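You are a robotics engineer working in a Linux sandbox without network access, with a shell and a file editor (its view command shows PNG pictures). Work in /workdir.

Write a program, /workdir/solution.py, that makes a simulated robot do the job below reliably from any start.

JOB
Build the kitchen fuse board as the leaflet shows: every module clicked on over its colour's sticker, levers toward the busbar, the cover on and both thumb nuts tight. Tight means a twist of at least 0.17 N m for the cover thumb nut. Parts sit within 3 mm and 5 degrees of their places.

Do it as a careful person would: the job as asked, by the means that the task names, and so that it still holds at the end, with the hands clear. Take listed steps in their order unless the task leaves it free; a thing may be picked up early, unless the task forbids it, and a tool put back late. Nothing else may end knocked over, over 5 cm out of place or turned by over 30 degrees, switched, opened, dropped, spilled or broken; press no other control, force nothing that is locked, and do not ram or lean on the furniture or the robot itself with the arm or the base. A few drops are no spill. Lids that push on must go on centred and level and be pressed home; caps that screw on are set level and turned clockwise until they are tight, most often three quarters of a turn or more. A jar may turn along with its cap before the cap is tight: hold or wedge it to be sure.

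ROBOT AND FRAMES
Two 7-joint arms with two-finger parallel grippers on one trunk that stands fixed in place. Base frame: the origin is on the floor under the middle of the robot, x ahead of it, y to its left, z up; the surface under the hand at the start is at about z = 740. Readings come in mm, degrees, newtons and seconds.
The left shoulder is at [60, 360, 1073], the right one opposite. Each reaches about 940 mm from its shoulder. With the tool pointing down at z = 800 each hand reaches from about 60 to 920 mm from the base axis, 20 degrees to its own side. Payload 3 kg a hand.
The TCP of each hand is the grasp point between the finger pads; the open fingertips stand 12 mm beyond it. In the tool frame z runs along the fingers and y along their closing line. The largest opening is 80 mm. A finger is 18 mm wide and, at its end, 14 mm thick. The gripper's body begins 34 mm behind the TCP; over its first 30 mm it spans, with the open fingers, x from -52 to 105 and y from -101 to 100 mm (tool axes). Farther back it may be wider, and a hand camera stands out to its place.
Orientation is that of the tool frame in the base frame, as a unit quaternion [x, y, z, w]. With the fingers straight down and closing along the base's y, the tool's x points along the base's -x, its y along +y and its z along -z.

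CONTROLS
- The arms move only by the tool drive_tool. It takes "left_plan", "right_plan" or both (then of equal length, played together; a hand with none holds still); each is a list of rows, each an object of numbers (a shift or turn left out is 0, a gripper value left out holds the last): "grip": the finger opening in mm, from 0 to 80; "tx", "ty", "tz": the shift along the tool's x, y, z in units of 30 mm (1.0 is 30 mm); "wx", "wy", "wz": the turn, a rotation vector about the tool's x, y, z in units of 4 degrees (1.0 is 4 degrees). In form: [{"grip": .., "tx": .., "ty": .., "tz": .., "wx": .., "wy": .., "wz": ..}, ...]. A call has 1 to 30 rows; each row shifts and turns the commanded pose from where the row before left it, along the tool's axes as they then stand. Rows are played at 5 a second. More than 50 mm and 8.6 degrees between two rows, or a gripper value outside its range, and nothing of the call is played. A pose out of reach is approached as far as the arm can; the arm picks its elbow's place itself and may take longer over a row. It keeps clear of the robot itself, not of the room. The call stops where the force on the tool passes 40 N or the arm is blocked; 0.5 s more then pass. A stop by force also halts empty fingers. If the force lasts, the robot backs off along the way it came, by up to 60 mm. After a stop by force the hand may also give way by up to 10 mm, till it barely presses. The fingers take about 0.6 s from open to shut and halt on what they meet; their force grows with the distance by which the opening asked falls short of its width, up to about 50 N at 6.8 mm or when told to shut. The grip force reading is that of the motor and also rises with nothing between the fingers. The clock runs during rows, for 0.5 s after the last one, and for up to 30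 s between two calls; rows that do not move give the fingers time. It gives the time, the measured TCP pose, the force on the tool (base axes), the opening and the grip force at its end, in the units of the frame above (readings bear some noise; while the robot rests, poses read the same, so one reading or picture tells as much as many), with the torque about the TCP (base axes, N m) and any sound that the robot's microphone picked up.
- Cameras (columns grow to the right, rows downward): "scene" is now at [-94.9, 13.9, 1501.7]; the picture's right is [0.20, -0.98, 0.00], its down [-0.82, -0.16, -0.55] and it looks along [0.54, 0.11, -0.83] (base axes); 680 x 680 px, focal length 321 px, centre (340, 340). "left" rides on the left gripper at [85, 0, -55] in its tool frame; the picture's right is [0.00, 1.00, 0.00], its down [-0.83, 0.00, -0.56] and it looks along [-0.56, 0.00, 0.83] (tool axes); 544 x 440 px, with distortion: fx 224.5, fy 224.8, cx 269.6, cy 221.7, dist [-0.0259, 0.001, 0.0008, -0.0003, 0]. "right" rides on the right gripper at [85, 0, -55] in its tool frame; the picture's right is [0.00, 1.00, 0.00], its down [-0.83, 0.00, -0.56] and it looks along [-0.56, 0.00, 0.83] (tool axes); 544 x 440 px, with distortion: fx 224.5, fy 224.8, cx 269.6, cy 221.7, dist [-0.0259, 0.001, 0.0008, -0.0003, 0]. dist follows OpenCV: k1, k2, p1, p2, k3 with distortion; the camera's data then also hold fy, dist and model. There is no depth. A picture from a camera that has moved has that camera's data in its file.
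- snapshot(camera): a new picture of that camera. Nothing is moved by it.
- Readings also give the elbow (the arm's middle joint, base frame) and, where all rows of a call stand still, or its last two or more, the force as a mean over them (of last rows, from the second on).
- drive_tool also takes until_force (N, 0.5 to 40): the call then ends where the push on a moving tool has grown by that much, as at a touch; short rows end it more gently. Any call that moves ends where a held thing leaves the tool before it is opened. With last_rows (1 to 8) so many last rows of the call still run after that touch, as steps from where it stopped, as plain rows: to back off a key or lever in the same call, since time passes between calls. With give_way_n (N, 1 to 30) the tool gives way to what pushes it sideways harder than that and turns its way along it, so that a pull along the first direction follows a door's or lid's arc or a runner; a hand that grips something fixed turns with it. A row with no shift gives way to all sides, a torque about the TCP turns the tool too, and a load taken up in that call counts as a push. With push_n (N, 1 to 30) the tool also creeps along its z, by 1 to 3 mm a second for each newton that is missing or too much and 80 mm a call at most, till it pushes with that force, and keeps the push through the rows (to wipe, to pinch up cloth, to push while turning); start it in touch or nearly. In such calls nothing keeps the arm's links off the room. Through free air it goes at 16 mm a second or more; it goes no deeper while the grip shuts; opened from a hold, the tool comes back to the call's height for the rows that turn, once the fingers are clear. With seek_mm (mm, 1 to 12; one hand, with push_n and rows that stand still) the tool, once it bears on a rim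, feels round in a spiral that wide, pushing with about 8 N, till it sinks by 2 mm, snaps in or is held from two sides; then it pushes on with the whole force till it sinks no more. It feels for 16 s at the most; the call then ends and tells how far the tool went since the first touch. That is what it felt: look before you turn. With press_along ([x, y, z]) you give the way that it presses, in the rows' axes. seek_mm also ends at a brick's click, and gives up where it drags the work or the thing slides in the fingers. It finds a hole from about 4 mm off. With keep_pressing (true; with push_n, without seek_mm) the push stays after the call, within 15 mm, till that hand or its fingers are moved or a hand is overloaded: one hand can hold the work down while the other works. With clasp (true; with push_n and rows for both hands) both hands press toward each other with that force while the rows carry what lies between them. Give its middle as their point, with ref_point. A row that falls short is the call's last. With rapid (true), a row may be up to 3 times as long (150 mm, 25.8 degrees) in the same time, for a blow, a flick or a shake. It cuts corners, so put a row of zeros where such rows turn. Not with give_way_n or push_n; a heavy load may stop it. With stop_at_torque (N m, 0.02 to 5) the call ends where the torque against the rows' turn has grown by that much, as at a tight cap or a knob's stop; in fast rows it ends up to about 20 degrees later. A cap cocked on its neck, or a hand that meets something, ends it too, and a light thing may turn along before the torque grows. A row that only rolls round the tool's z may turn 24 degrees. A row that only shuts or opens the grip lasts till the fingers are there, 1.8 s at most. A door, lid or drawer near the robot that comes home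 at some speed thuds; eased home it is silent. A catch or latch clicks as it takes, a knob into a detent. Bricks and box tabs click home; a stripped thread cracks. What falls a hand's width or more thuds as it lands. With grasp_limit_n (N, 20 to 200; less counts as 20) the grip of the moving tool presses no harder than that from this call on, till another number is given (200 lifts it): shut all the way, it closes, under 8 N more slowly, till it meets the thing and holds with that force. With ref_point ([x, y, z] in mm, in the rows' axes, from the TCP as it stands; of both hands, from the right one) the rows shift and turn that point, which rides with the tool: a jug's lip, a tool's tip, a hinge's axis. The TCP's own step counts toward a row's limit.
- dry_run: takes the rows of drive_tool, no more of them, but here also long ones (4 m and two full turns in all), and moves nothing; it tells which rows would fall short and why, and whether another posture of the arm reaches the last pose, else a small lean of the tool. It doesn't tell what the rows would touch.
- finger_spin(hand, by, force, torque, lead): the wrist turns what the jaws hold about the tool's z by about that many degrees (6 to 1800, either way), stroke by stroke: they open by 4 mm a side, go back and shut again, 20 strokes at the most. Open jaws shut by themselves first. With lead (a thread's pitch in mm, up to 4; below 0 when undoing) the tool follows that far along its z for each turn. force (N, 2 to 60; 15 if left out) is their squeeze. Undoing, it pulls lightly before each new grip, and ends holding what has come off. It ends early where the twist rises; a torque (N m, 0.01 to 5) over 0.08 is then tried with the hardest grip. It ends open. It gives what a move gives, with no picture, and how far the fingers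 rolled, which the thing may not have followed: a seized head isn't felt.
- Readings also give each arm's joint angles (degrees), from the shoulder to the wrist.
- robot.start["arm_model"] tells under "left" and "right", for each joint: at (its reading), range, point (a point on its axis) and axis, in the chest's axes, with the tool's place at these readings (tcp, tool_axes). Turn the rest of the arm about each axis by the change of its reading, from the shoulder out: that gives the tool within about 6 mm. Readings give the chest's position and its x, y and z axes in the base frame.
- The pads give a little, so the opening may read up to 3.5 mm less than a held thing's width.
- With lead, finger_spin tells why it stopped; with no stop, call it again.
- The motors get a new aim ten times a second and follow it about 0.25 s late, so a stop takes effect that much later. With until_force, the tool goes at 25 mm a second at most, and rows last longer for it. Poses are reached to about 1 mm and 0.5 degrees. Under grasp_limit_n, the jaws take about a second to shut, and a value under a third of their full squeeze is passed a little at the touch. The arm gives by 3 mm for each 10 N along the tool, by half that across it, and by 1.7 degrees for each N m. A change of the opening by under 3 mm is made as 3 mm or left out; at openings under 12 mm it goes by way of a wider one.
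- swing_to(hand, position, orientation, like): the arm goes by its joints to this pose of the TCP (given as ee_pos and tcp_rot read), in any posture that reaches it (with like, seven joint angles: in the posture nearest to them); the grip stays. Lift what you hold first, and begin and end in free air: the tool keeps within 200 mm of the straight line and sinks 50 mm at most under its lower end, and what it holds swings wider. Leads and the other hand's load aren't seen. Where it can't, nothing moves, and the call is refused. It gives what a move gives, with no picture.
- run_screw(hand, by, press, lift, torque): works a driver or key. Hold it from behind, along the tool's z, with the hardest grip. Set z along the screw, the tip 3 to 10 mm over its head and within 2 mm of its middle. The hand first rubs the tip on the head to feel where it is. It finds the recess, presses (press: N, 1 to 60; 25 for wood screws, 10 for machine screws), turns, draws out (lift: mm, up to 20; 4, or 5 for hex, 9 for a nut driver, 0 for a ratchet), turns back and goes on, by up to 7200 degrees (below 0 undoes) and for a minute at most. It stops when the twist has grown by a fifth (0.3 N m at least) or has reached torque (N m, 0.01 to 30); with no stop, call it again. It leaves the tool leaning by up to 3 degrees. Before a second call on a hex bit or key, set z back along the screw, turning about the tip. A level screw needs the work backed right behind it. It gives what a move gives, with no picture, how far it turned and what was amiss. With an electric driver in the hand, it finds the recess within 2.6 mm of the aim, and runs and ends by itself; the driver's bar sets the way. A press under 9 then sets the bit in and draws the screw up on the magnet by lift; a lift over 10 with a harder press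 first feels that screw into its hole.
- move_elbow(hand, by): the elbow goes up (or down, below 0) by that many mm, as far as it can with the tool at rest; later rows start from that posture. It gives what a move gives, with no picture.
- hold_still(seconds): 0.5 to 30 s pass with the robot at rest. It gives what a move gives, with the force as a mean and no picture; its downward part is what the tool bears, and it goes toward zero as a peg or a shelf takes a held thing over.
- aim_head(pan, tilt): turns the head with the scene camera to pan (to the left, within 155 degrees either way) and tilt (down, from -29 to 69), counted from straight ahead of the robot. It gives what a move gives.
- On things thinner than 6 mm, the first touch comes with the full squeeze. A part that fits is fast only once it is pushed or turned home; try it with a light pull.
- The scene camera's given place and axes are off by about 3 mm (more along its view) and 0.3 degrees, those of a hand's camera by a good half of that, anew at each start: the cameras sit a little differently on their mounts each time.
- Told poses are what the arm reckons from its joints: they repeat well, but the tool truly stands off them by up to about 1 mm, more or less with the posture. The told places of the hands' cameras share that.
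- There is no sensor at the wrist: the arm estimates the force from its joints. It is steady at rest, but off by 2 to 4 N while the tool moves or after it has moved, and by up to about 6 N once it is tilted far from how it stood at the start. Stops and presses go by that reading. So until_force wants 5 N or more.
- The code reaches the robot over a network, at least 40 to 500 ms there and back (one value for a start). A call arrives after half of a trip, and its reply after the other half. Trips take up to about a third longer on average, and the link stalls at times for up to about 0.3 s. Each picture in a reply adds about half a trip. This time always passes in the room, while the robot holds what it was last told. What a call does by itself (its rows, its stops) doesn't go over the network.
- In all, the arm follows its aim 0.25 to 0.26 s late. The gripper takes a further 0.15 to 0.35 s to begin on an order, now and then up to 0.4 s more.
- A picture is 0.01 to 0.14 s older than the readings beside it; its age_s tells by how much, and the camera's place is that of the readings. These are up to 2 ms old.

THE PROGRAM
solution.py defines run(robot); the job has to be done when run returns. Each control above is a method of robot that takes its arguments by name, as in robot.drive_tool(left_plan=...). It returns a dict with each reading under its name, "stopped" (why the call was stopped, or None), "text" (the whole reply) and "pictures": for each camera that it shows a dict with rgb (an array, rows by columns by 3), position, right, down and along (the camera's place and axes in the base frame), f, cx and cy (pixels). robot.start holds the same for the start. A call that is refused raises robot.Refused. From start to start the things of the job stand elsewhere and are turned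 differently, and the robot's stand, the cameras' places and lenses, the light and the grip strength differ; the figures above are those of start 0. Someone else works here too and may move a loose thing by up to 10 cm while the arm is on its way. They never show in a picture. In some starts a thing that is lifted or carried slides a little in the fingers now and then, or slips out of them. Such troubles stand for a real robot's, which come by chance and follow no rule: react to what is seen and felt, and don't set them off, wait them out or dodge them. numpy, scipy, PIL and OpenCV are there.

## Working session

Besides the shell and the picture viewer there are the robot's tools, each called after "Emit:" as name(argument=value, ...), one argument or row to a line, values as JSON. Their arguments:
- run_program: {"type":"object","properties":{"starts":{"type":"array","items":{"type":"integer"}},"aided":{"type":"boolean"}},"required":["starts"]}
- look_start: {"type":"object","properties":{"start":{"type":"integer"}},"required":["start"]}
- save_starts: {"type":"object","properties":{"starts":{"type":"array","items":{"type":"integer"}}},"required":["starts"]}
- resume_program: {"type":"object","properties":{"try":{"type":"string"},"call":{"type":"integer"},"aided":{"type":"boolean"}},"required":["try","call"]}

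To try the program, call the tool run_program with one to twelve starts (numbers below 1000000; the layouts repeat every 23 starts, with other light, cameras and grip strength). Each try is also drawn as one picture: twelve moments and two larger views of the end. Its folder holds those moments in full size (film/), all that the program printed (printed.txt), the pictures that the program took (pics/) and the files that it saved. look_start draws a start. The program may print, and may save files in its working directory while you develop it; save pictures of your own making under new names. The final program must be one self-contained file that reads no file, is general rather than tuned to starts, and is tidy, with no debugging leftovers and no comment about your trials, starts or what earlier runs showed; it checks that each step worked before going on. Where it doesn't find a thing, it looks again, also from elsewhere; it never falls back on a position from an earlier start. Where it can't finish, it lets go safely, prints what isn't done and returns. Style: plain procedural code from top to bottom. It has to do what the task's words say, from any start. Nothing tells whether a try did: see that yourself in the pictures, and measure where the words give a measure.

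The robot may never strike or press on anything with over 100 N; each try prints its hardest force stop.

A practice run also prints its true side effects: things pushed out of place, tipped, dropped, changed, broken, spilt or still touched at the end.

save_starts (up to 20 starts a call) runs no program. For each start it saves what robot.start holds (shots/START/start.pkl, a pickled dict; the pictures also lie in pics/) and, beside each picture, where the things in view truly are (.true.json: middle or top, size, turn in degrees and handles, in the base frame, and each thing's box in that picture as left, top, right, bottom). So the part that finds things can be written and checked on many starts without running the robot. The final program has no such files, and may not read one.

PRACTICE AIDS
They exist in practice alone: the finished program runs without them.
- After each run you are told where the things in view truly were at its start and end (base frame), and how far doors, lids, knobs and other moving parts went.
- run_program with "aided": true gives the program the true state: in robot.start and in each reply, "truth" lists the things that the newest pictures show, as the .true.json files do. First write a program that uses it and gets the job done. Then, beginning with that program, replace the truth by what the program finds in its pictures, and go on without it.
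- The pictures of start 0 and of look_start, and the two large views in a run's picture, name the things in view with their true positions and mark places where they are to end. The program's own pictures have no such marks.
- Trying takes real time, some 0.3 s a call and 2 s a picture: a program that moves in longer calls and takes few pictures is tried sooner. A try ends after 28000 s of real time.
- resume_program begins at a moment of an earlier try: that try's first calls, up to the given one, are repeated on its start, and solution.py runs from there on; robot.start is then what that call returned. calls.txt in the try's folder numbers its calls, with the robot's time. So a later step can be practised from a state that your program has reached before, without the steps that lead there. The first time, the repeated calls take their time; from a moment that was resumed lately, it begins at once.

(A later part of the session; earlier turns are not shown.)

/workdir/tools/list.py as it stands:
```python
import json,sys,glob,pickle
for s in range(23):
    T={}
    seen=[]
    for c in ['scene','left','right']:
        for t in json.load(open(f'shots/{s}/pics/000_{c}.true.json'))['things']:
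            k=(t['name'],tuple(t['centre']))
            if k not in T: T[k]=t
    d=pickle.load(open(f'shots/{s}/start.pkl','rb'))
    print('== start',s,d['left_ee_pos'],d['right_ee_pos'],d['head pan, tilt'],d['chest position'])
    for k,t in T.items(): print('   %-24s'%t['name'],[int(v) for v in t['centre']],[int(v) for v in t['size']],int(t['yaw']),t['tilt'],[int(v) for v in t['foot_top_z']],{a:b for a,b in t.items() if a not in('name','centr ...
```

```bash
cd /workdir; python3 tools/list.py | tail -n +221
```

```text
   rail end stop            [856, 130, 759] [9, 48, 38] 168 0 [740, 778] 
== start 13 [599.1, 331.7, 1085.3] [496.6, -136.4, 1012.5] [9.5, 53.7] [0.0, -0.0, 1072.9]
   fuse board case          [570, 85, 776] [250, 160, 72] 180 0 [740, 812] 
   cable entry grommet      [361, -4, 751] [30, 12, 23] -73 0 [740, 763] 
   cable entry grommet      [682, 224, 751] [30, 12, 23] -16 0 [740, 763] 
   cable entry grommet      [387, -134, 751] [30, 12, 23] -9 0 [740, 763] 
   yellow busbar            [250, 254, 753] [140, 16, 27] 62 0 [740, 767] 
   fuse board cover         [579, -103, 754] [250, 160, 28] 175 0 [740, 768] 
   red isolator             [418, 272, 758] [35, 80, 74] 88 90 [740, 775] 
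   yellow safety trip       [244, 7, 758] [35, 80, 74] 155 90 [740, 775] 
   black hob breaker        [788, 106, 777] [17, 80, 74] -164 0 [740, 814] 
   purple oven breaker      [905, -35, 777] [17, 80, 74] 165 0 [740, 814] 
   blue worktop breaker     [414, -48, 777] [17, 80, 74] -172 0 [740, 814] 
   orange washer breaker    [740, 190, 777] [17, 80, 74] 177 0 [740, 814] 
   pink fridge breaker      [850, 8, 777] [17, 80, 74] 178 0 [740, 814] 
   green lighting breaker   [749, 9, 777] [17, 80, 74] -178 0 [740, 814] 
   blanking module          [781, -119, 749] [17, 80, 66] 142 90 [740, 757] 
   rail end stop            [825, 203, 759] [9, 48, 38] -172 0 [740, 778] 
== start 14 [445.8, 377.5, 1043.3] [545.8, -96.2, 1095.2] [9.9, 55.7] [-0.1, -0.1, 1073.0]
   fuse board case          [517, 160, 776] [250, 160, 72] 95 0 [740, 812] 
   cable entry grommet      [309, 21, 751] [30, 12, 23] -160 0 [740, 763] 
   cable entry grommet      [361, 8, 751] [30, 12, 23] -39 0 [740, 763] 
   cable entry grommet      [342, -160, 751] [30, 12, 23] 45 0 [740, 763] 
   yellow busbar            [329, 177, 753] [140, 16, 27] 85 0 [740, 767] 
   fuse board cover         [576, -73, 754] [250, 160, 28] 177 0 [740, 768] 
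   red isolator             [355, -89, 777] [35, 80, 74] -179 0 [740, 814] 
   yellow safety trip       [250, -109, 758] [35, 80, 74] -25 90 [740, 775] 
   black hob breaker        [778, -97, 777] [17, 80, 74] -150 0 [740, 814] 
   purple oven breaker      [902, -82, 777] [17, 80, 74] 141 0 [740, 814] 
   blue worktop breaker     [414, -114, 777] [17, 80, 74] -171 0 [740, 814] 
   orange washer breaker    [713, 117, 777] [17, 80, 74] -146 0 [740, 814] 
   pink fridge breaker      [842, 22, 777] [17, 80, 74] -148 0 [740, 814] 
   green lighting breaker   [649, 78, 777] [17, 80, 74] -169 0 [740, 814] 
   blanking module          [701, 260, 749] [17, 80, 66] 103 90 [740, 757] 
   rail end stop            [838, 111, 759] [9, 48, 38] -172 0 [740, 778] 
== start 15 [523.9, 253.9, 1096.3] [588.9, -191.2, 998.2] [5.8, 57.4] [-0.0, 0.1, 1073.1]
   fuse board case          [536, 102, 776] [250, 160, 72] 85 0 [740, 812] 
   cable entry grommet      [291, -87, 751] [30, 12, 23] 176 0 [740, 763] 
   cable entry grommet      [311, 36, 751] [30, 12, 23] 55 0 [740, 763] 
   cable entry grommet      [284, 137, 751] [30, 12, 23] -117 0 [740, 763] 
   yellow busbar            [328, 87, 753] [140, 16, 27] 6 0 [740, 767] 
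   fuse board cover         [567, -150, 754] [250, 160, 28] -178 0 [740, 768] 
   red isolator             [348, -126, 777] [35, 80, 74] -176 0 [740, 814] 
   yellow safety trip       [255, -165, 758] [35, 80, 74] 34 90 [740, 775] 
   black hob breaker        [784, -15, 777] [17, 80, 74] 174 0 [740, 814] 
   purple oven breaker      [885, -122, 777] [17, 80, 74] 165 0 [740, 814] 
   blue worktop breaker     [403, -128, 777] [17, 80, 74] 178 0 [740, 814] 
   orange washer breaker    [699, 88, 777] [17, 80, 74] 172 0 [740, 814] 
   pink fridge breaker      [832, -36, 777] [17, 80, 74] 177 0 [740, 814] 
   green lighting breaker   [725, -28, 777] [17, 80, 74] 180 0 [740, 814] 
   blanking module          [751, -153, 749] [17, 80, 66] 91 90 [740, 757] 
   rail end stop            [764, 93, 759] [9, 48, 38] -150 0 [740, 778] 
== start 16 [579.5, 178.5, 1010.9] [499.2, -240.8, 1010.7] [-8.6, 52.9] [0.1, -0.1, 1073.0]
   fuse board case          [570, 25, 776] [250, 160, 72] 179 0 [740, 812] 
   cable entry grommet      [273, -30, 751] [30, 12, 23] -130 0 [740, 763] 
   cable entry grommet      [313, 105, 751] [30, 12, 23] -56 0 [740, 763] 
   cable entry grommet      [321, -246, 751] [30, 12, 23] 35 0 [740, 763] 
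   yellow busbar            [268, 170, 753] [140, 16, 27] 84 0 [740, 767] 
   fuse board cover         [570, -157, 754] [250, 160, 28] 180 0 [740, 768] 
   red isolator             [346, -76, 777] [35, 80, 74] 163 0 [740, 814] 
   yellow safety trip       [236, -116, 758] [35, 80, 74] 167 90 [740, 775] 
   black hob breaker        [779, -130, 777] [17, 80, 74] 169 0 [740, 814] 
   purple oven breaker      [794, 24, 777] [17, 80, 74] 167 0 [740, 814] 
   blue worktop breaker     [404, -82, 777] [17, 80, 74] 176 0 [740, 814] 
   orange washer breaker    [745, 58, 777] [17, 80, 74] 176 0 [740, 814] 
   pink fridge breaker      [843, -103, 777] [17, 80, 74] -173 0 [740, 814] 
   green lighting breaker   [738, -67, 777] [17, 80, 74] 180 0 [740, 814] 
   blanking module          [720, 279, 749] [17, 80, 66] 4 90 [740, 757] 
   rail end stop            [819, 149, 759] [9, 48, 38] 163 0 [740, 778] 
== start 17 [566.2, 236.2, 1066.2] [618.1, -269.4, 992.8] [-1.4, 50.3] [-0.2, -0.1, 1073.1]
   fuse board case          [563, 99, 776] [250, 160, 72] 94 0 [740, 812] 
   cable entry grommet      [229, -155, 751] [30, 12, 23] 104 0 [740, 763] 
   cable entry grommet      [373, -9, 751] [30, 12, 23] 80 0 [740, 763] 
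   cable entry grommet      [424, -12, 751] [30, 12, 23] 148 0 [740, 763] 
   yellow busbar            [433, 93, 753] [140, 16, 27] -77 0 [740, 767] 
   fuse board cover         [566, -155, 754] [250, 160, 28] 178 0 [740, 768] 
   red isolator             [321, -190, 758] [35, 80, 74] -14 90 [740, 775] 
   yellow safety trip       [305, -48, 758] [35, 80, 74] 9 90 [740, 775] 
   black hob breaker        [792, 29, 777] [17, 80, 74] 167 0 [740, 814] 
   purple oven breaker      [895, -18, 777] [17, 80, 74] -166 0 [740, 814] 
   blue worktop breaker     [411, -130, 777] [17, 80, 74] -176 0 [740, 814] 
   orange washer breaker    [691, -11, 777] [17, 80, 74] -161 0 [740, 814] 
   pink fridge breaker      [854, -24, 777] [17, 80, 74] 180 0 [740, 814] 
   green lighting breaker   [722, -110, 777] [17, 80, 74] 177 0 [740, 814] 
   blanking module          [859, -126, 773] [17, 80, 66] -93 0 [740, 806] 
   rail end stop            [734, 174, 759] [9, 48, 38] 173 0 [740, 778] 
== start 18 [593.1, 334.5, 1010.9] [586.8, -166.9, 1043.8] [9.3, 53.0] [0.2, -0.1, 1073.1]
   fuse board case          [579, 32, 776] [250, 160, 72] -180 0 [740, 812] 
   cable entry grommet      [323, -23, 751] [30, 12, 23] 148 0 [740, 763] 
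   cable entry grommet      [419, 75, 751] [30, 12, 23] -121 0 [740, 763] 
   cable entry grommet      [495, 171, 751] [30, 12, 23] 110 0 [740, 763] 
   yellow busbar            [296, 66, 753] [140, 16, 27] -168 0 [740, 767] 
   fuse board cover         [567, -165, 754] [250, 160, 28] 180 0 [740, 768] 
   red isolator             [350, -215, 758] [35, 80, 74] 92 90 [740, 775] 
   yellow safety trip       [241, -186, 758] [35, 80, 74] 18 90 [740, 775] 
   black hob breaker        [784, -29, 777] [17, 80, 74] -178 0 [740, 814] 
   purple oven breaker      [792, 72, 777] [17, 80, 74] 175 0 [740, 814] 
   blue worktop breaker     [410, -117, 777] [17, 80, 74] -170 0 [740, 814] 
   orange washer breaker    [706, 187, 777] [17, 80, 74] -167 0 [740, 814] 
   pink fridge breaker      [875, -16, 777] [17, 80, 74] -165 0 [740, 814] 
   green lighting breaker   [737, -45, 777] [17, 80, 74] 180 0 [740, 814] 
   blanking module          [866, -118, 749] [17, 80, 66] 67 90 [740, 757] 
   rail end stop            [847, 141, 759] [9, 48, 38] 160 0 [740, 778] 
== start 19 [409.0, 35.6, 1071.3] [533.6, -429.1, 1074.2] [-12.1, 51.8] [0.0, -0.3, 1073.0]
   fuse board case          [575, -77, 776] [250, 160, 72] -179 0 [740, 812] 
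   cable entry grommet      [354, -62, 751] [30, 12, 23] 164 0 [740, 763] 
   cable entry grommet      [313, 39, 751] [30, 12, 23] -89 0 [740, 763] 
   cable entry grommet      [402, 20, 751] [30, 12, 23] 75 0 [740, 763] 
   yellow busbar            [310, -280, 753] [140, 16, 27] -4 0 [740, 767] 
   fuse board cover         [564, -259, 754] [250, 160, 28] 178 0 [740, 768] 
   red isolator             [355, -199, 777] [35, 80, 74] 173 0 [740, 814] 
   yellow safety trip       [265, -184, 758] [35, 80, 74] -2 90 [740, 775] 
   black hob breaker        [767, -254, 777] [17, 80, 74] 178 0 [740, 814] 
   purple oven breaker      [897, -133, 777] [17, 80, 74] 176 0 [740, 814] 
   blue worktop breaker     [411, -211, 777] [17, 80, 74] 179 0 [740, 814] 
   orange washer breaker    [738, -47, 777] [17, 80, 74] -176 0 [740, 814] 
   pink fridge breaker      [784, -54, 777] [17, 80, 74] -176 0 [740, 814] 
   green lighting breaker   [751, -151, 777] [17, 80, 74] -177 0 [740, 814] 
   blanking module          [858, -301, 749] [17, 80, 66] -109 90 [740, 757] 
   rail end stop            [763, 39, 759] [9, 48, 38] -179 0 [740, 778] 
== start 20 [590.9, 197.7, 1052.4] [623.6, -245.5, 989.2] [-7.7, 48.8] [0.1, 0.1, 1072.8]
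   fuse board case          [572, 22, 776] [250, 160, 72] -175 0 [740, 812] 
   cable entry grommet      [310, -39, 751] [30, 12, 23] 144 0 [740, 763] 
   cable entry grommet      [382, -8, 751] [30, 12, 23] -27 0 [740, 763] 
   cable entry grommet      [220, -84, 751] [30, 12, 23] -50 0 [740, 763] 
   yellow busbar            [497, 220, 753] [140, 16, 27] -36 0 [740, 767] 
   fuse board cover         [577, -201, 754] [250, 160, 28] 174 0 [740, 768] 
   red isolator             [315, -144, 758] [35, 80, 74] -135 90 [740, 775] 
   yellow safety trip       [265, -268, 758] [35, 80, 74] 166 90 [740, 775] 
   black hob breaker        [779, -40, 777] [17, 80, 74] 168 0 [740, 814] 
   purple oven breaker      [883, -87, 777] [17, 80, 74] -164 0 [740, 814] 
   blue worktop breaker     [400, -221, 777] [17, 80, 74] 172 0 [740, 814] 
   orange washer breaker    [738, 82, 777] [17, 80, 74] 172 0 [740, 814] 
   pink fridge breaker      [835, -95, 777] [17, 80, 74] 180 0 [740, 814] 
   green lighting breaker   [754, -157, 777] [17, 80, 74] 179 0 [740, 814] 
   blanking module          [868, -226, 749] [17, 80, 66] 87 90 [740, 757] 
   rail end stop            [795, 116, 759] [9, 48, 38] -156 0 [740, 778] 
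== start 21 [570.5, 189.1, 1087.5] [506.7, -267.6, 1042.0] [2.1, 43.3] [0.0, -0.1, 1073.0]
   fuse board case          [620, -15, 776] [250, 160, 72] 180 0 [740, 812] 
   cable entry grommet      [373, -184, 751] [30, 12, 23] -140 0 [740, 763] 
   cable entry grommet      [491, 134, 751] [30, 12, 23] 139 0 [740, 763] 
   cable entry grommet      [338, 147, 751] [30, 12, 23] -131 0 [740, 763] 
   yellow busbar            [589, 167, 753] [140, 16, 27] -139 0 [740, 767] 
   fuse board cover         [636, -211, 754] [250, 160, 28] -178 0 [740, 768] 
   red isolator             [344, -105, 777] [35, 80, 74] -177 0 [740, 814] 
   yellow safety trip       [301, -293, 758] [35, 80, 74] -12 90 [740, 775] 
   black hob breaker        [835, -42, 777] [17, 80, 74] 175 0 [740, 814] 
   purple oven breaker      [825, -146, 777] [17, 80, 74] -172 0 [740, 814] 
   blue worktop breaker     [451, -103, 777] [17, 80, 74] 158 0 [740, 814] 
   orange washer breaker    [772, 2, 777] [17, 80, 74] 180 0 [740, 814] 
   pink fridge breaker      [895, -176, 777] [17, 80, 74] 152 0 [740, 814] 
   green lighting breaker   [787, -95, 777] [17, 80, 74] 180 0 [740, 814] 
   blanking module          [713, 169, 749] [17, 80, 66] 73 90 [740, 757] 
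   rail end stop            [821, 98, 759] [9, 48, 38] -161 0 [740, 778] 
== start 22 [539.8, 312.3, 1039.8] [498.5, -170.2, 996.1] [6.1, 50.7] [-0.1, -0.1, 1073.0]
   fuse board case          [519, 34, 776] [250, 160, 72] -175 0 [740, 812] 
   cable entry grommet      [368, -237, 751] [30, 12, 23] 153 0 [740, 763] 
   cable entry grommet      [334, 120, 751] [30, 12, 23] 142 0 [740, 763] 
   cable entry grommet      [363, -177, 751] [30, 12, 23] -96 0 [740, 763] 
   yellow busbar            [359, 243, 753] [140, 16, 27] -33 0 [740, 767] 
   fuse board cover         [585, -166, 754] [250, 160, 28] -179 0 [740, 768] 
   red isolator             [274, -210, 758] [35, 80, 74] -144 90 [740, 775] 
   yellow safety trip       [252, 112, 758] [35, 80, 74] -82 90 [740, 775] 
   black hob breaker        [791, -55, 777] [17, 80, 74] 164 0 [740, 814] 
   purple oven breaker      [900, -66, 777] [17, 80, 74] -179 0 [740, 814] 
   blue worktop breaker     [432, -116, 777] [17, 80, 74] 179 0 [740, 814] 
   orange washer breaker    [689, 182, 777] [17, 80, 74] 167 0 [740, 814] 
   pink fridge breaker      [842, -82, 777] [17, 80, 74] 171 0 [740, 814] 
   green lighting breaker   [713, 25, 777] [17, 80, 74] 171 0 [740, 814] 
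   blanking module          [813, 216, 749] [17, 80, 66] -127 90 [740, 757] 
   rail end stop            [750, -10, 759] [9, 48, 38] 176 0 [740, 778] 
```

```bash
cd /workdir; cat > tools/zoom.py <<'E'
import sys,cv2
# zoom.py in out x0 y0 x1 y1 scale
a=cv2.imread(sys.argv[1]); x0,y0,x1,y1=map(int,sys.argv[3:7]); s=float(sys.argv[7])
cv2.imwrite(sys.argv[2],cv2.resize(a[y0:y1,x0:x1],None,fx=s,fy=s,interpolation=cv2.INTER_CUBIC))
E
python3 tools/zoom.py shots/0/pics/000_scene.png view/a.png 220 120 560 460 3.2; python3 tools/zoom.py shots/0/pics/000_right.png view/b.png 0 0 544 440 2.2
```

```text
(no output)
```

View /workdir/view/a.png

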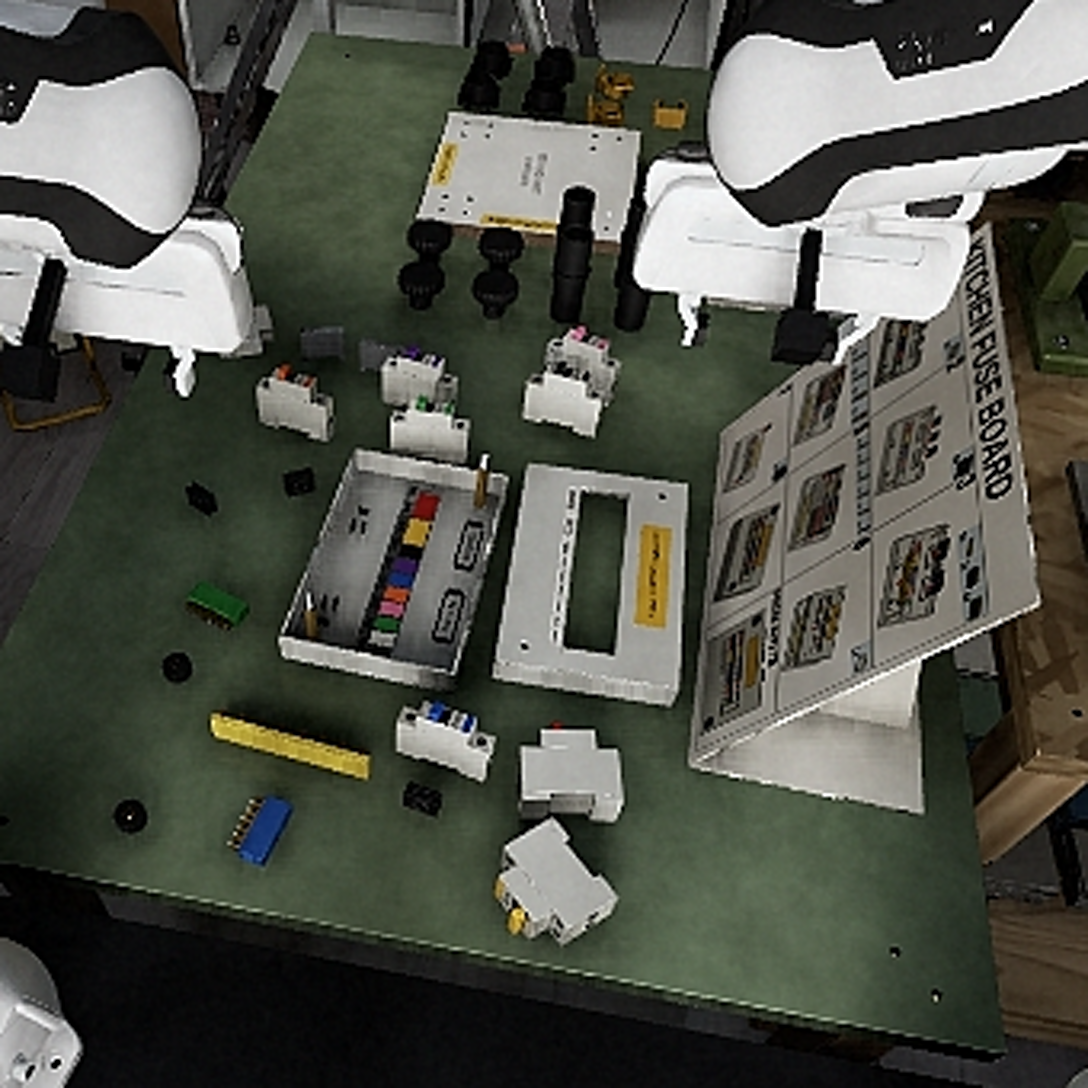

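View /workdir/view/b.png

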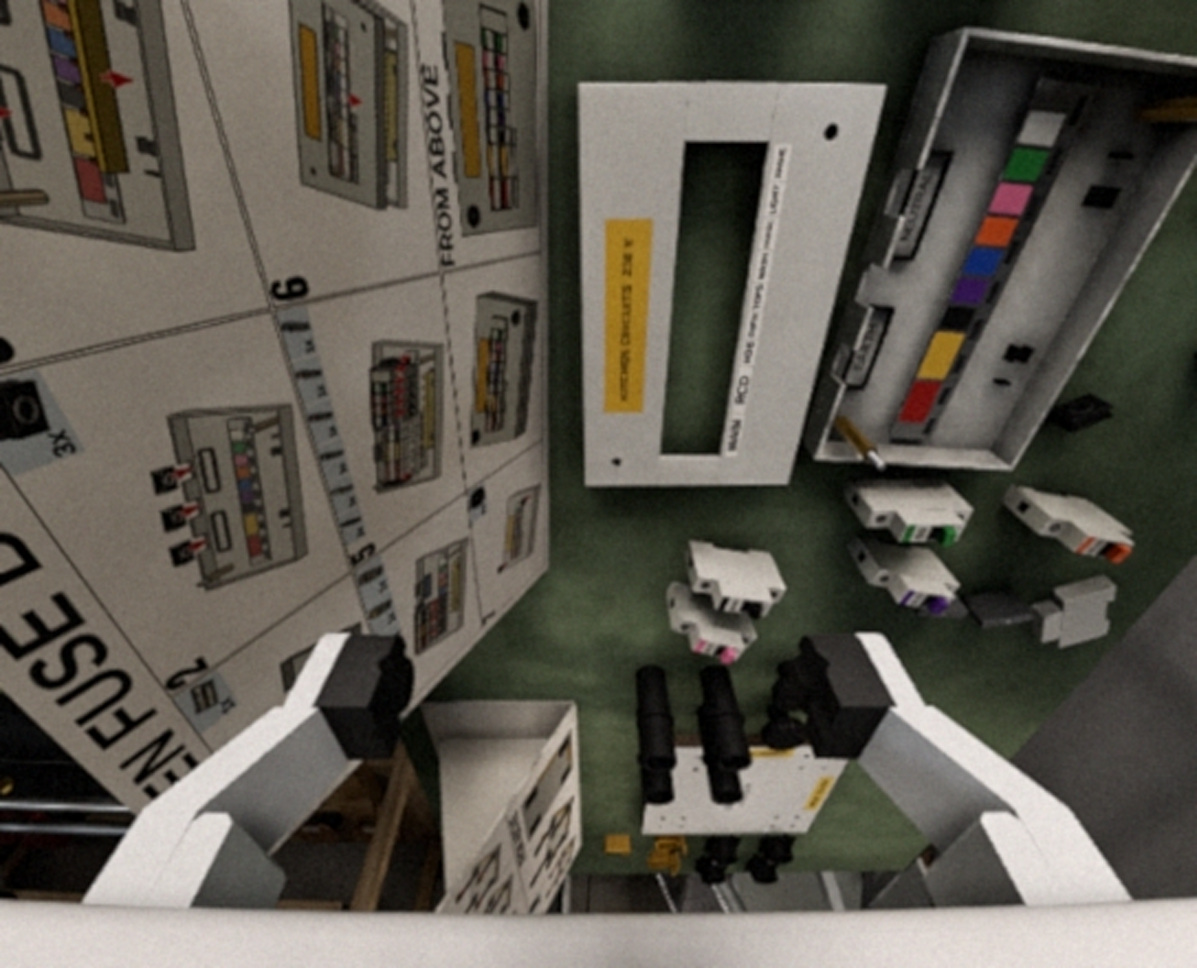

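```bash
cd /workdir; cat > tools/mont.py <<'E'
import sys,cv2,numpy as np
# mont.py out cols scale files...
out=sys.argv[1]; cols=int(sys.argv[2]); s=float(sys.argv[3])
ims=[cv2.resize(cv2.imread(f),None,fx=s,fy=s,interpolation=cv2.INTER_CUBIC if s>1 else cv2.INTER_AREA) for f in sys.argv[4:]]
H=max(i.shape[0] for i in ims);W=max(i.shape[1] for i in ims)
rows=(len(ims)+cols-1)//cols
M=np.zeros((rows*H,cols*W,3),np.uint8)
for k,i in enumerate(ims):
    cv2.putText(i,sys.argv[4+k].split('/')[-1][:-4],(4,14),0,0.45,(0,255,255),1)
    M[k//cols*H:k//cols*H+i.shape[0],k%cols*W:k%cols*W+i.shape[1]]=i
cv2.imwrite(out,M)
E
for s in 1 4 7 11 14 21; do python3 tools/zoom.py shots/$s/pics/000_scene.png view/s$s.png 150 120 530 480 1.6; done; python3 tools/mont.py view/a.png 3 1 view/s{1,4,7,11,14,21}.png
```

```text
(no output)
```

View /workdir/view/a.png

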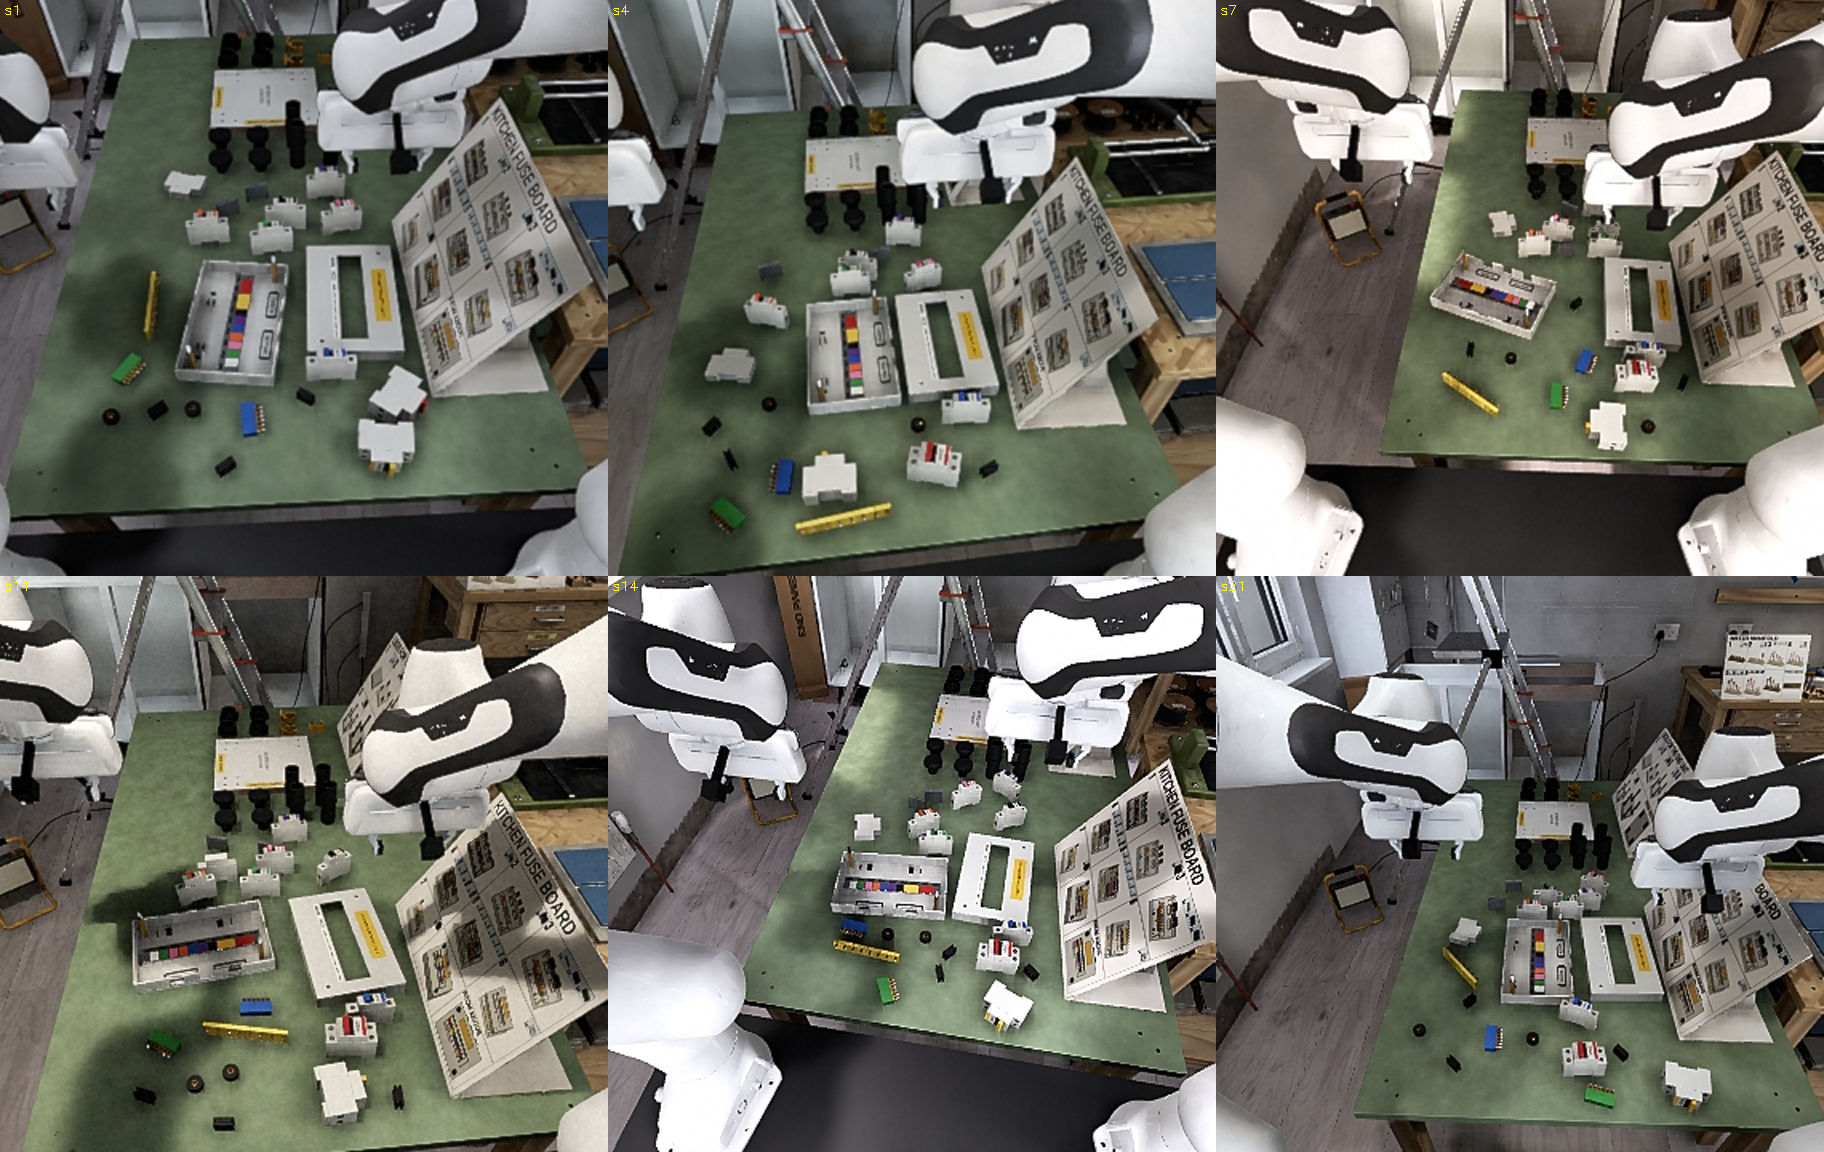

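```bash
cd /workdir; cat > tools/cam.py <<'E'
import json,numpy as np,cv2
def load(png):
    j=json.load(open(png[:-4]+'.json')); p={k:(np.array(v,float) if isinstance(v,list) else v) for k,v in j.items()}
    p['rgb']=cv2.imread(png)[:,:,::-1].copy(); return p
def KD(p):
    return np.array([[p['f'],0,p['cx']],[0,p.get('fy',p['f']),p['cy']],[0,0,1.]]),np.array(p.get('dist',np.zeros(5)),float)
def axes(p):
    A=np.array([p['right'],p['down'],p['along']]); u,s,vt=np.linalg.svd(A); return u@vt
def rays(p,uv):
    K,D=KD(p); n=cv2.undistortPoints(np.array(uv,float).reshape(-1,1,2),K,D).reshape(-1,2)
    return np.c_[n,np.ones(len(n))]@axes(p)
def onz(p,uv,z):
    r=rays(p,uv); return p['position']+r*((z-p['position'][2])/r[:,2])[:,None]
def proj(p,X):
    K,D=KD(p); c=(np.array(X,float).reshape(-1,3)-p['position'])@axes(p).T
    return cv2.projectPoints(c,np.zeros(3),np.zeros(3),K,D)[0].reshape(-1,2)
def tri(obs):
    A=np.zeros((3,3));b=np.zeros(3)
    for p,uv in obs:
        r=rays(p,[uv])[0];r/=np.linalg.norm(r);M=np.eye(3)-np.outer(r,r);A+=M;b+=M@p['position']
    return np.linalg.solve(A,b)
E
python3 - <<'E'
import sys; sys.path.insert(0,'/workdir/tools')
from cam import *
p=load('/workdir/shots/0/pics/000_scene.png'); r=load('/workdir/shots/0/pics/000_right.png')
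z=lambda u,v:(220+u/3.2,120+v/3.2)
print(onz(p,[z(692,765),z(722,435),z(922,810)],740))
for zz in (900,950,1000,1050): print(zz,onz(p,[z(1040,605),z(990,228)],zz))
print('nuts etc',onz(p,[z(177,667),z(131,816),z(218,603),z(262,830),z(385,355)],755))
print('table',onz(p,[z(0,865),z(1003,1050),z(310,35)],740))
E
```

```text
[[ 389.17795439 -157.26584386  740.        ]
 [ 809.72941713 -174.42274981  740.        ]
 [ 383.19467296 -346.34258777  740.        ]]
900 [[ 479.07551475 -372.15208979  900.        ]
 [ 981.51991689 -394.67960804  900.        ]]
950 [[ 431.37936096 -340.07197596  950.        ]
 [ 892.07169378 -360.727505    950.        ]]
1000 [[ 383.68320717 -307.99186214 1000.        ]
 [ 802.62347067 -326.77540195 1000.        ]]
1050 [[ 335.98705337 -275.91174831 1050.        ]
 [ 713.17524756 -292.82329891 1050.        ]]
nuts etc [[391.13812825 300.13749127 755.        ]
 [241.30323038 291.26599078 755.        ]
 [468.82828863 285.10818328 755.        ]
 [250.10252448 183.62292248 755.        ]
 [849.55595012 202.85843787 755.        ]]
table [[ 185.18447982  385.66710759  740.        ]
 [ 191.78415008 -387.28911696  740.        ]
 [1601.53766646  473.06204309  740.        ]]
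```

```bash
cd /workdir; mkdir -p exp; cat > exp/lib0.py <<'E'
import numpy as np, cv2, json, pickle
from scipy.spatial.transform import Rotation as Rot
np.set_printoptions(precision=1, suppress=True, linewidth=200)
S={}
CAM=np.array([85.,0,-55]); 
def note(r):
    S['r']=r; return r
def pose(h):
    r=S['r']; return np.array(r[h+'_ee_pos'],float), Rot.from_quat(r[h+'_tcp_rot']).as_matrix()
def down(yaw,pitch=0):
    "tool pointing down; yaw 0: tool x = -base x"
    return Rot.from_euler('z',yaw,degrees=True).as_matrix()@np.diag([-1.,1,-1])@Rot.from_euler('y',pitch,degrees=True).as_matrix()
def rows_to(p0,R0,p1,R1,step=45,turn=8,grip=None):
    w=Rot.from_matrix(R0.T@R1).as_rotvec(degrees=True); d=np.array(p1)-p0
    n=int(max(1,np.ceil(np.linalg.norm(d)/step),np.ceil(np.linalg.norm(w)/turn)))
    rows=[];R=R0
    for i in range(n):
        t=R.T@d/n/30; row=dict(tx=t[0],ty=t[1],tz=t[2],wx=w[0]/n/4,wy=w[1]/n/4,wz=w[2]/n/4)
        row={k:float(v) for k,v in row.items()}
        if grip is not None: row['grip']=float(grip)
        rows.append(row); R=R@Rot.from_rotvec(w/n,degrees=True).as_matrix()
    return rows
def move(h,p,R=None,step=45,turn=8,grip=None,**kw):
    p0,R0=pose(h); R=R0 if R is None else R
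    rows=rows_to(p0,R0,p,R,step,turn,grip)
    for i in range(0,len(rows),30):
        r=note(S['robot'].drive_tool(**{h+'_plan':rows[i:i+30]},**kw))
        if r['stopped']: print('STOP',r['stopped']); break
    p1,R1=pose(h)
    print('move',h,np.array(p),'err',p1-p,np.degrees(Rot.from_matrix(R.T@R1).magnitude()).round(1),'F',r[h+'_contact_force'],'q',r[h+'_joint angles'],'t',r['t'],'pics',list(r.get('pictures',{})))
    return r
def swing(h,p,R,like=None):
    kw={} if like is None else dict(like=like)
    r=note(S['robot'].swing_to(hand=h,position=[float(v) for v in p],orientation=[float(v) for v in Rot.from_matrix(R).as_quat()],**kw))
    p1,R1=pose(h)
    print('swing',h,np.array(p),'err',p1-p,'q',r[h+'_joint angles'],'t',r['t'],r['stopped'])
    return r
def snap(c):
    return S['robot'].snapshot(camera=c)['pictures'][c]
def begin(robot):
    S['robot']=robot; note(robot.start)
E
cat > exp/e1.py <<'E'
def run(robot):
    begin(robot)
    r=move('right',[450,-100,1100]); print(r['text'])
    try:
        swing('right',[250,-450,1150],down(0))
    except robot.Refused as e: print(e)
    r=robot.snapshot(camera='scene'); print(r['text']); print(r.keys())
    move('left',[550,100,1050],down(-90))
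    o=np.array([389,-157,740.]); ex=np.array([420,-17,0.])/420.3; ey=np.array([-6,-151,260.]); ey/=np.linalg.norm(ey); n=np.cross(ey,ex)
    n*=np.sign(n[2])
    for v,pitch in ((225,-20),(140,-20),(60,-5)):
        for u in ((350,210,70) if v!=140 else (70,210,350)):
            R=down(-92,pitch); al=R@np.array([-.56,0,.83])
            print(al)
            c=o+u*ex+v*ey-al*150-R@np.array([.83,0,.56])*20*0
            move('left',c-R@CAM,R)
            snap('left')
E
cat exp/lib0.py exp/e1.py > solution.py; python3 -c "
exec(open('exp/lib0.py').read())
for p in (-20,20):
  R=down(-92,p); print(R@np.array([-.56,0,.83]), R[:,0],R[:,2])"
```

```text
[-0.  -0.8 -0.6] [ 0.   0.9 -0.3] [-0.  -0.3 -0.9]
[-0.  -0.2 -1. ] [0.  0.9 0.3] [ 0.   0.3 -0.9]
```

Emit:
run_program(
  starts=[0],
)

```text
start 0: the program ran to its end; ended at 20 s after 22 calls; force stops 0; side effects: none; picture: runs/003_start0/film.png
truly, at the start (base frame, mm): fuse board case middle [552.0, 125.0, 776.0], turned 177.0 degrees; cable entry grommet middle [640.0, 247.0, 751.0], turned 120.0 degrees; cable entry grommet middle [599.0, 337.0, 751.0], turned 61.0 degrees; cable entry grommet middle [307.0, 60.0, 751.0], turned 79.0 degrees; yellow busbar middle [338.0, 178.0, 753.0], turned -97.0 degrees; fuse board cover middle [571.0, -58.0, 754.0], turned -180.0 degrees; red isolator middle [354.0, -53.0, 758.0], turned -171.0 degrees; yellow safety trip middle [245.0, -46.0, 758.0], turned -46.0 degrees; black hob breaker middle [794.0, -4.0, 777.0], turned 169.0 degrees; purple oven breaker middle [788.0, 150.0, 777.0], turned 166.0 degrees; blue worktop breaker middle [355.0, 51.0, 777.0], turned 169.0 degrees; orange washer breaker middle [731.0, 272.0, 777.0], turned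 168.0 degrees; pink fridge breaker middle [851.0, -17.0, 777.0], turned 161.0 degrees; green lighting breaker middle [715.0, 126.0, 777.0], turned -180.0 degrees; blanking module middle [874.0, 372.0, 749.0], turned 116.0 degrees; rail end stop middle [849.0, 270.0, 759.0], turned -165.0 degrees
truly, at the end (base frame, mm): fuse board case middle [552.0, 125.0, 776.0], turned 177.0 degrees; cable entry grommet middle [640.0, 247.0, 751.0], turned 120.0 degrees; cable entry grommet middle [599.0, 337.0, 751.0], turned 61.0 degrees; cable entry grommet middle [307.0, 60.0, 751.0], turned 79.0 degrees; yellow busbar middle [338.0, 178.0, 753.0], turned -97.0 degrees; fuse board cover middle [571.0, -58.0, 754.0], turned -180.0 degrees; red isolator middle [354.0, -53.0, 758.0], turned -171.0 degrees; yellow safety trip middle [245.0, -46.0, 758.0], turned -46.0 degrees; purple oven breaker middle [788.0, 150.0, 777.0], turned 166.0 degrees; blue worktop breaker middle [355.0, 51.0, 777.0], turned 169.0 degrees; orange washer breaker middle [731.0, 272.0, 777.0], turned 168.0 degrees; green lighting breaker middle [715.0, 126.0, 777.0], turned -180.0 degrees; rail end stop middle [849.0, 270.0, 759.0], turned -165.0 degrees; cover thumb nut middle [395.0, 299.0, 748.0], turned 109.0 degrees; rail end stop middle [837.0, 201.0, 759.0], turned 175.0 degrees; cover thumb nut middle [246.0, 291.0, 748.0], turned 165.0 degrees
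 []
t: 1.2
left_ee_pos: [430.4, 304.4, 1049.2]
left_tcp_rot: [0.0, 1.0, 0.0, -0.002]
left_contact_force: [-0.3, -0.4, -0.4]
left_wrist_torque: [-0.07, -0.07, -0.01]
left_opening: 80.0
left_grasp_force: 0.1
left_joint angles: [4.3, -29.4, 4.1, 151.1, 2.4, 58.5, 6.6]
left_elbow: [-24.0, 359.8, 1389.0]
right_ee_pos: [450.3, -100.2, 1100.1]
right_tcp_rot: [0.001, 1.0, 0.0, 0.003]
right_contact_force: [0.1, -1.2, -1.6]
right_wrist_torque: [0.11, 0.0, -0.06]
right_opening: 80.0
right_grasp_force: 0.0
right_joint angles: [23.8, -15.2, 9.3, 130.7, 2.5, 64.0, 31.8]
right_elbow: [50.9, -349.0, 1399.1]
right joints allow a turn about the tool's z of: [90.0, -250.0]
chest position: [0.2, -0.2, 1072.8]
chest axes: [[1.0, 0.0, -0.0002], [0.0, 1.0, 0.0001], [0.0002, -0.0001, 1.0]]
head pan, tilt: [11.4, 56.5]
swing right [ 250 -450 1150] err [-0.1 -0.3  0.4] q [-19.8, -67.7, -3.3, 156.8, -3.2, 90.8, -21.1] t 3.5 None
taken
dict_keys(['stopped', 'text', 'taken', 'pictures'])
move left [ 550  100 1050] err [ 0.2 -0.2  0.3] 0.4 F [-1.1, 1.3, -2.1] q [20.8, 2.5, 7.4, 118.6, -0.7, 59.0, -61.7] t 6.6 pics []
[-0.  -0.8 -0.6]
move left [ 735.1 -261.3 1000.2] err [-43.6  86.1  11.5] 4.5 F [-1.3, 0.4, -0.2] q [33.5, 63.6, 12.5, 30.6, 1.3, 77.0, -53.2] t 8.9 pics []
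[-0.  -0.8 -0.6]
move left [ 595.2 -255.7 1000.2] err [-0.1 -0.3  0.9] 0.4 F [0.2, 1.1, 0.8] q [37.3, 48.9, 15.4, 61.0, 2.8, 57.0, -47.3] t 10.5 pics []
[-0.  -0.8 -0.6]
move left [ 455.3 -250.  1000.2] err [0.3 1.4 0.6] 0.1 F [-0.7, 0.5, -0.7] q [38.8, 28.5, 19.0, 96.2, 4.9, 40.6, -40.8] t 12.1 pics []
[-0.  -0.8 -0.6]
move left [ 457.  -207.3  926.7] err [-1.2 -1.8  0.4] 0.4 F [-0.8, 0.3, 0.2] q [35.3, 29.8, 20.0, 106.5, 6.8, 30.0, -46.0] t 13.2 pics []
[-0.  -0.8 -0.6]
move left [ 596.9 -213.   926.7] err [0.3 0.7 0.1] 0.4 F [-1.8, 0.1, -1.1] q [33.1, 46.3, 15.7, 76.7, 5.2, 45.2, -52.8] t 14.7 pics []
[-0.  -0.8 -0.6]
move left [ 736.8 -218.6  926.7] err [-53.2   3.1  -0.9] 0.4 F [-0.3, 0.2, -0.4] q [35.0, 70.5, 14.1, 32.2, 3.0, 65.7, -54.3] t 16.1 pics []
[-0.  -0.6 -0.8]
move left [ 737.7 -196.2  861.2] err [-53.  -18.4  64. ] 14.6 F [-0.5, 0.4, 0.1] q [35.5, 72.6, 14.1, 28.3, 2.4, 67.7, -54.0] t 17.1 pics []
[-0.  -0.6 -0.8]
move left [ 597.8 -190.6  861.2] err [ 0.4  0.3 -0.1] 0.1 F [-0.6, 1.0, 0.7] q [39.0, 53.0, 8.8, 69.9, -4.0, 54.0, -45.6] t 18.7 pics []
[-0.  -0.6 -0.8]
move left [ 457.9 -184.9  861.2] err [-0.6 -0.2  0.1] 0.2 F [0.4, 0.2, -1.9] q [43.6, 35.5, 10.8, 101.7, -5.0, 39.3, -36.0] t 20.2 pics []
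```

```bash
cd /workdir; ls -R runs/003_start0 | head -70; cat runs/003_start0/calls.txt | head -8; python3 - <<'E'
import sys,glob; sys.path.insert(0,'/workdir/tools')
from cam import *
o=np.array([389,-157,740.]); ex=np.array([420,-17,0.])/420.3; ey=np.array([-6,-151,260.]); ey/=np.linalg.norm(ey)
fs=sorted(glob.glob('runs/003_start0/pics/*left.png'))
print(fs)
ims=[cv2.imread(f)[::-1,::-1] for f in fs[-9:]]
for i,im in enumerate(ims): cv2.imwrite(f'view/l{i}.png',cv2.resize(im[90:],None,fx=2,fy=2,interpolation=cv2.INTER_CUBIC))
E
python3 tools/mont.py view/a.png 2 0.9 view/l{0,1,2,3}.png
```

```text
runs/003_start0:
calls.txt
film
film.png
pics
printed.txt
solution.py

runs/003_start0/film:
00_0s.png
01_0s.png
02_4s.png
03_4s.png
04_9s.png
05_9s.png
06_15s.png
07_15s.png
08_20s.png
09_20s.png
10_20s.png
11_20s.png

runs/003_start0/pics:
000_left.json
000_left.png
000_right.json
000_right.png
000_scene.json
000_scene.png
003_scene.json
003_scene.png
007_left.json
007_left.png
009_left.json
009_left.png
011_left.json
011_left.png
013_left.json
013_left.png
016_left.json
016_left.png
018_left.json
018_left.png
020_left.json
020_left.png
022_left.json
022_left.png
025_left.json
025_left.png
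1 1.2 s drive_tool
2 3.5 s swing_to
3 3.5 s snapshot
4 6.6 s drive_tool
5 8.9 s drive_tool
6 9.0 s snapshot
7 10.5 s drive_tool
8 10.6 s snapshot
['runs/003_start0/pics/000_left.png', 'runs/003_start0/pics/007_left.png', 'runs/003_start0/pics/009_left.png', 'runs/003_start0/pics/011_left.png', 'runs/003_start0/pics/013_left.png', 'runs/003_start0/pics/016_left.png', 'runs/003_start0/pics/018_left.png', 'runs/003_start0/pics/020_left.png', 'runs/003_start0/pics/022_left.png', 'runs/003_start0/pics/025_left.png']
```

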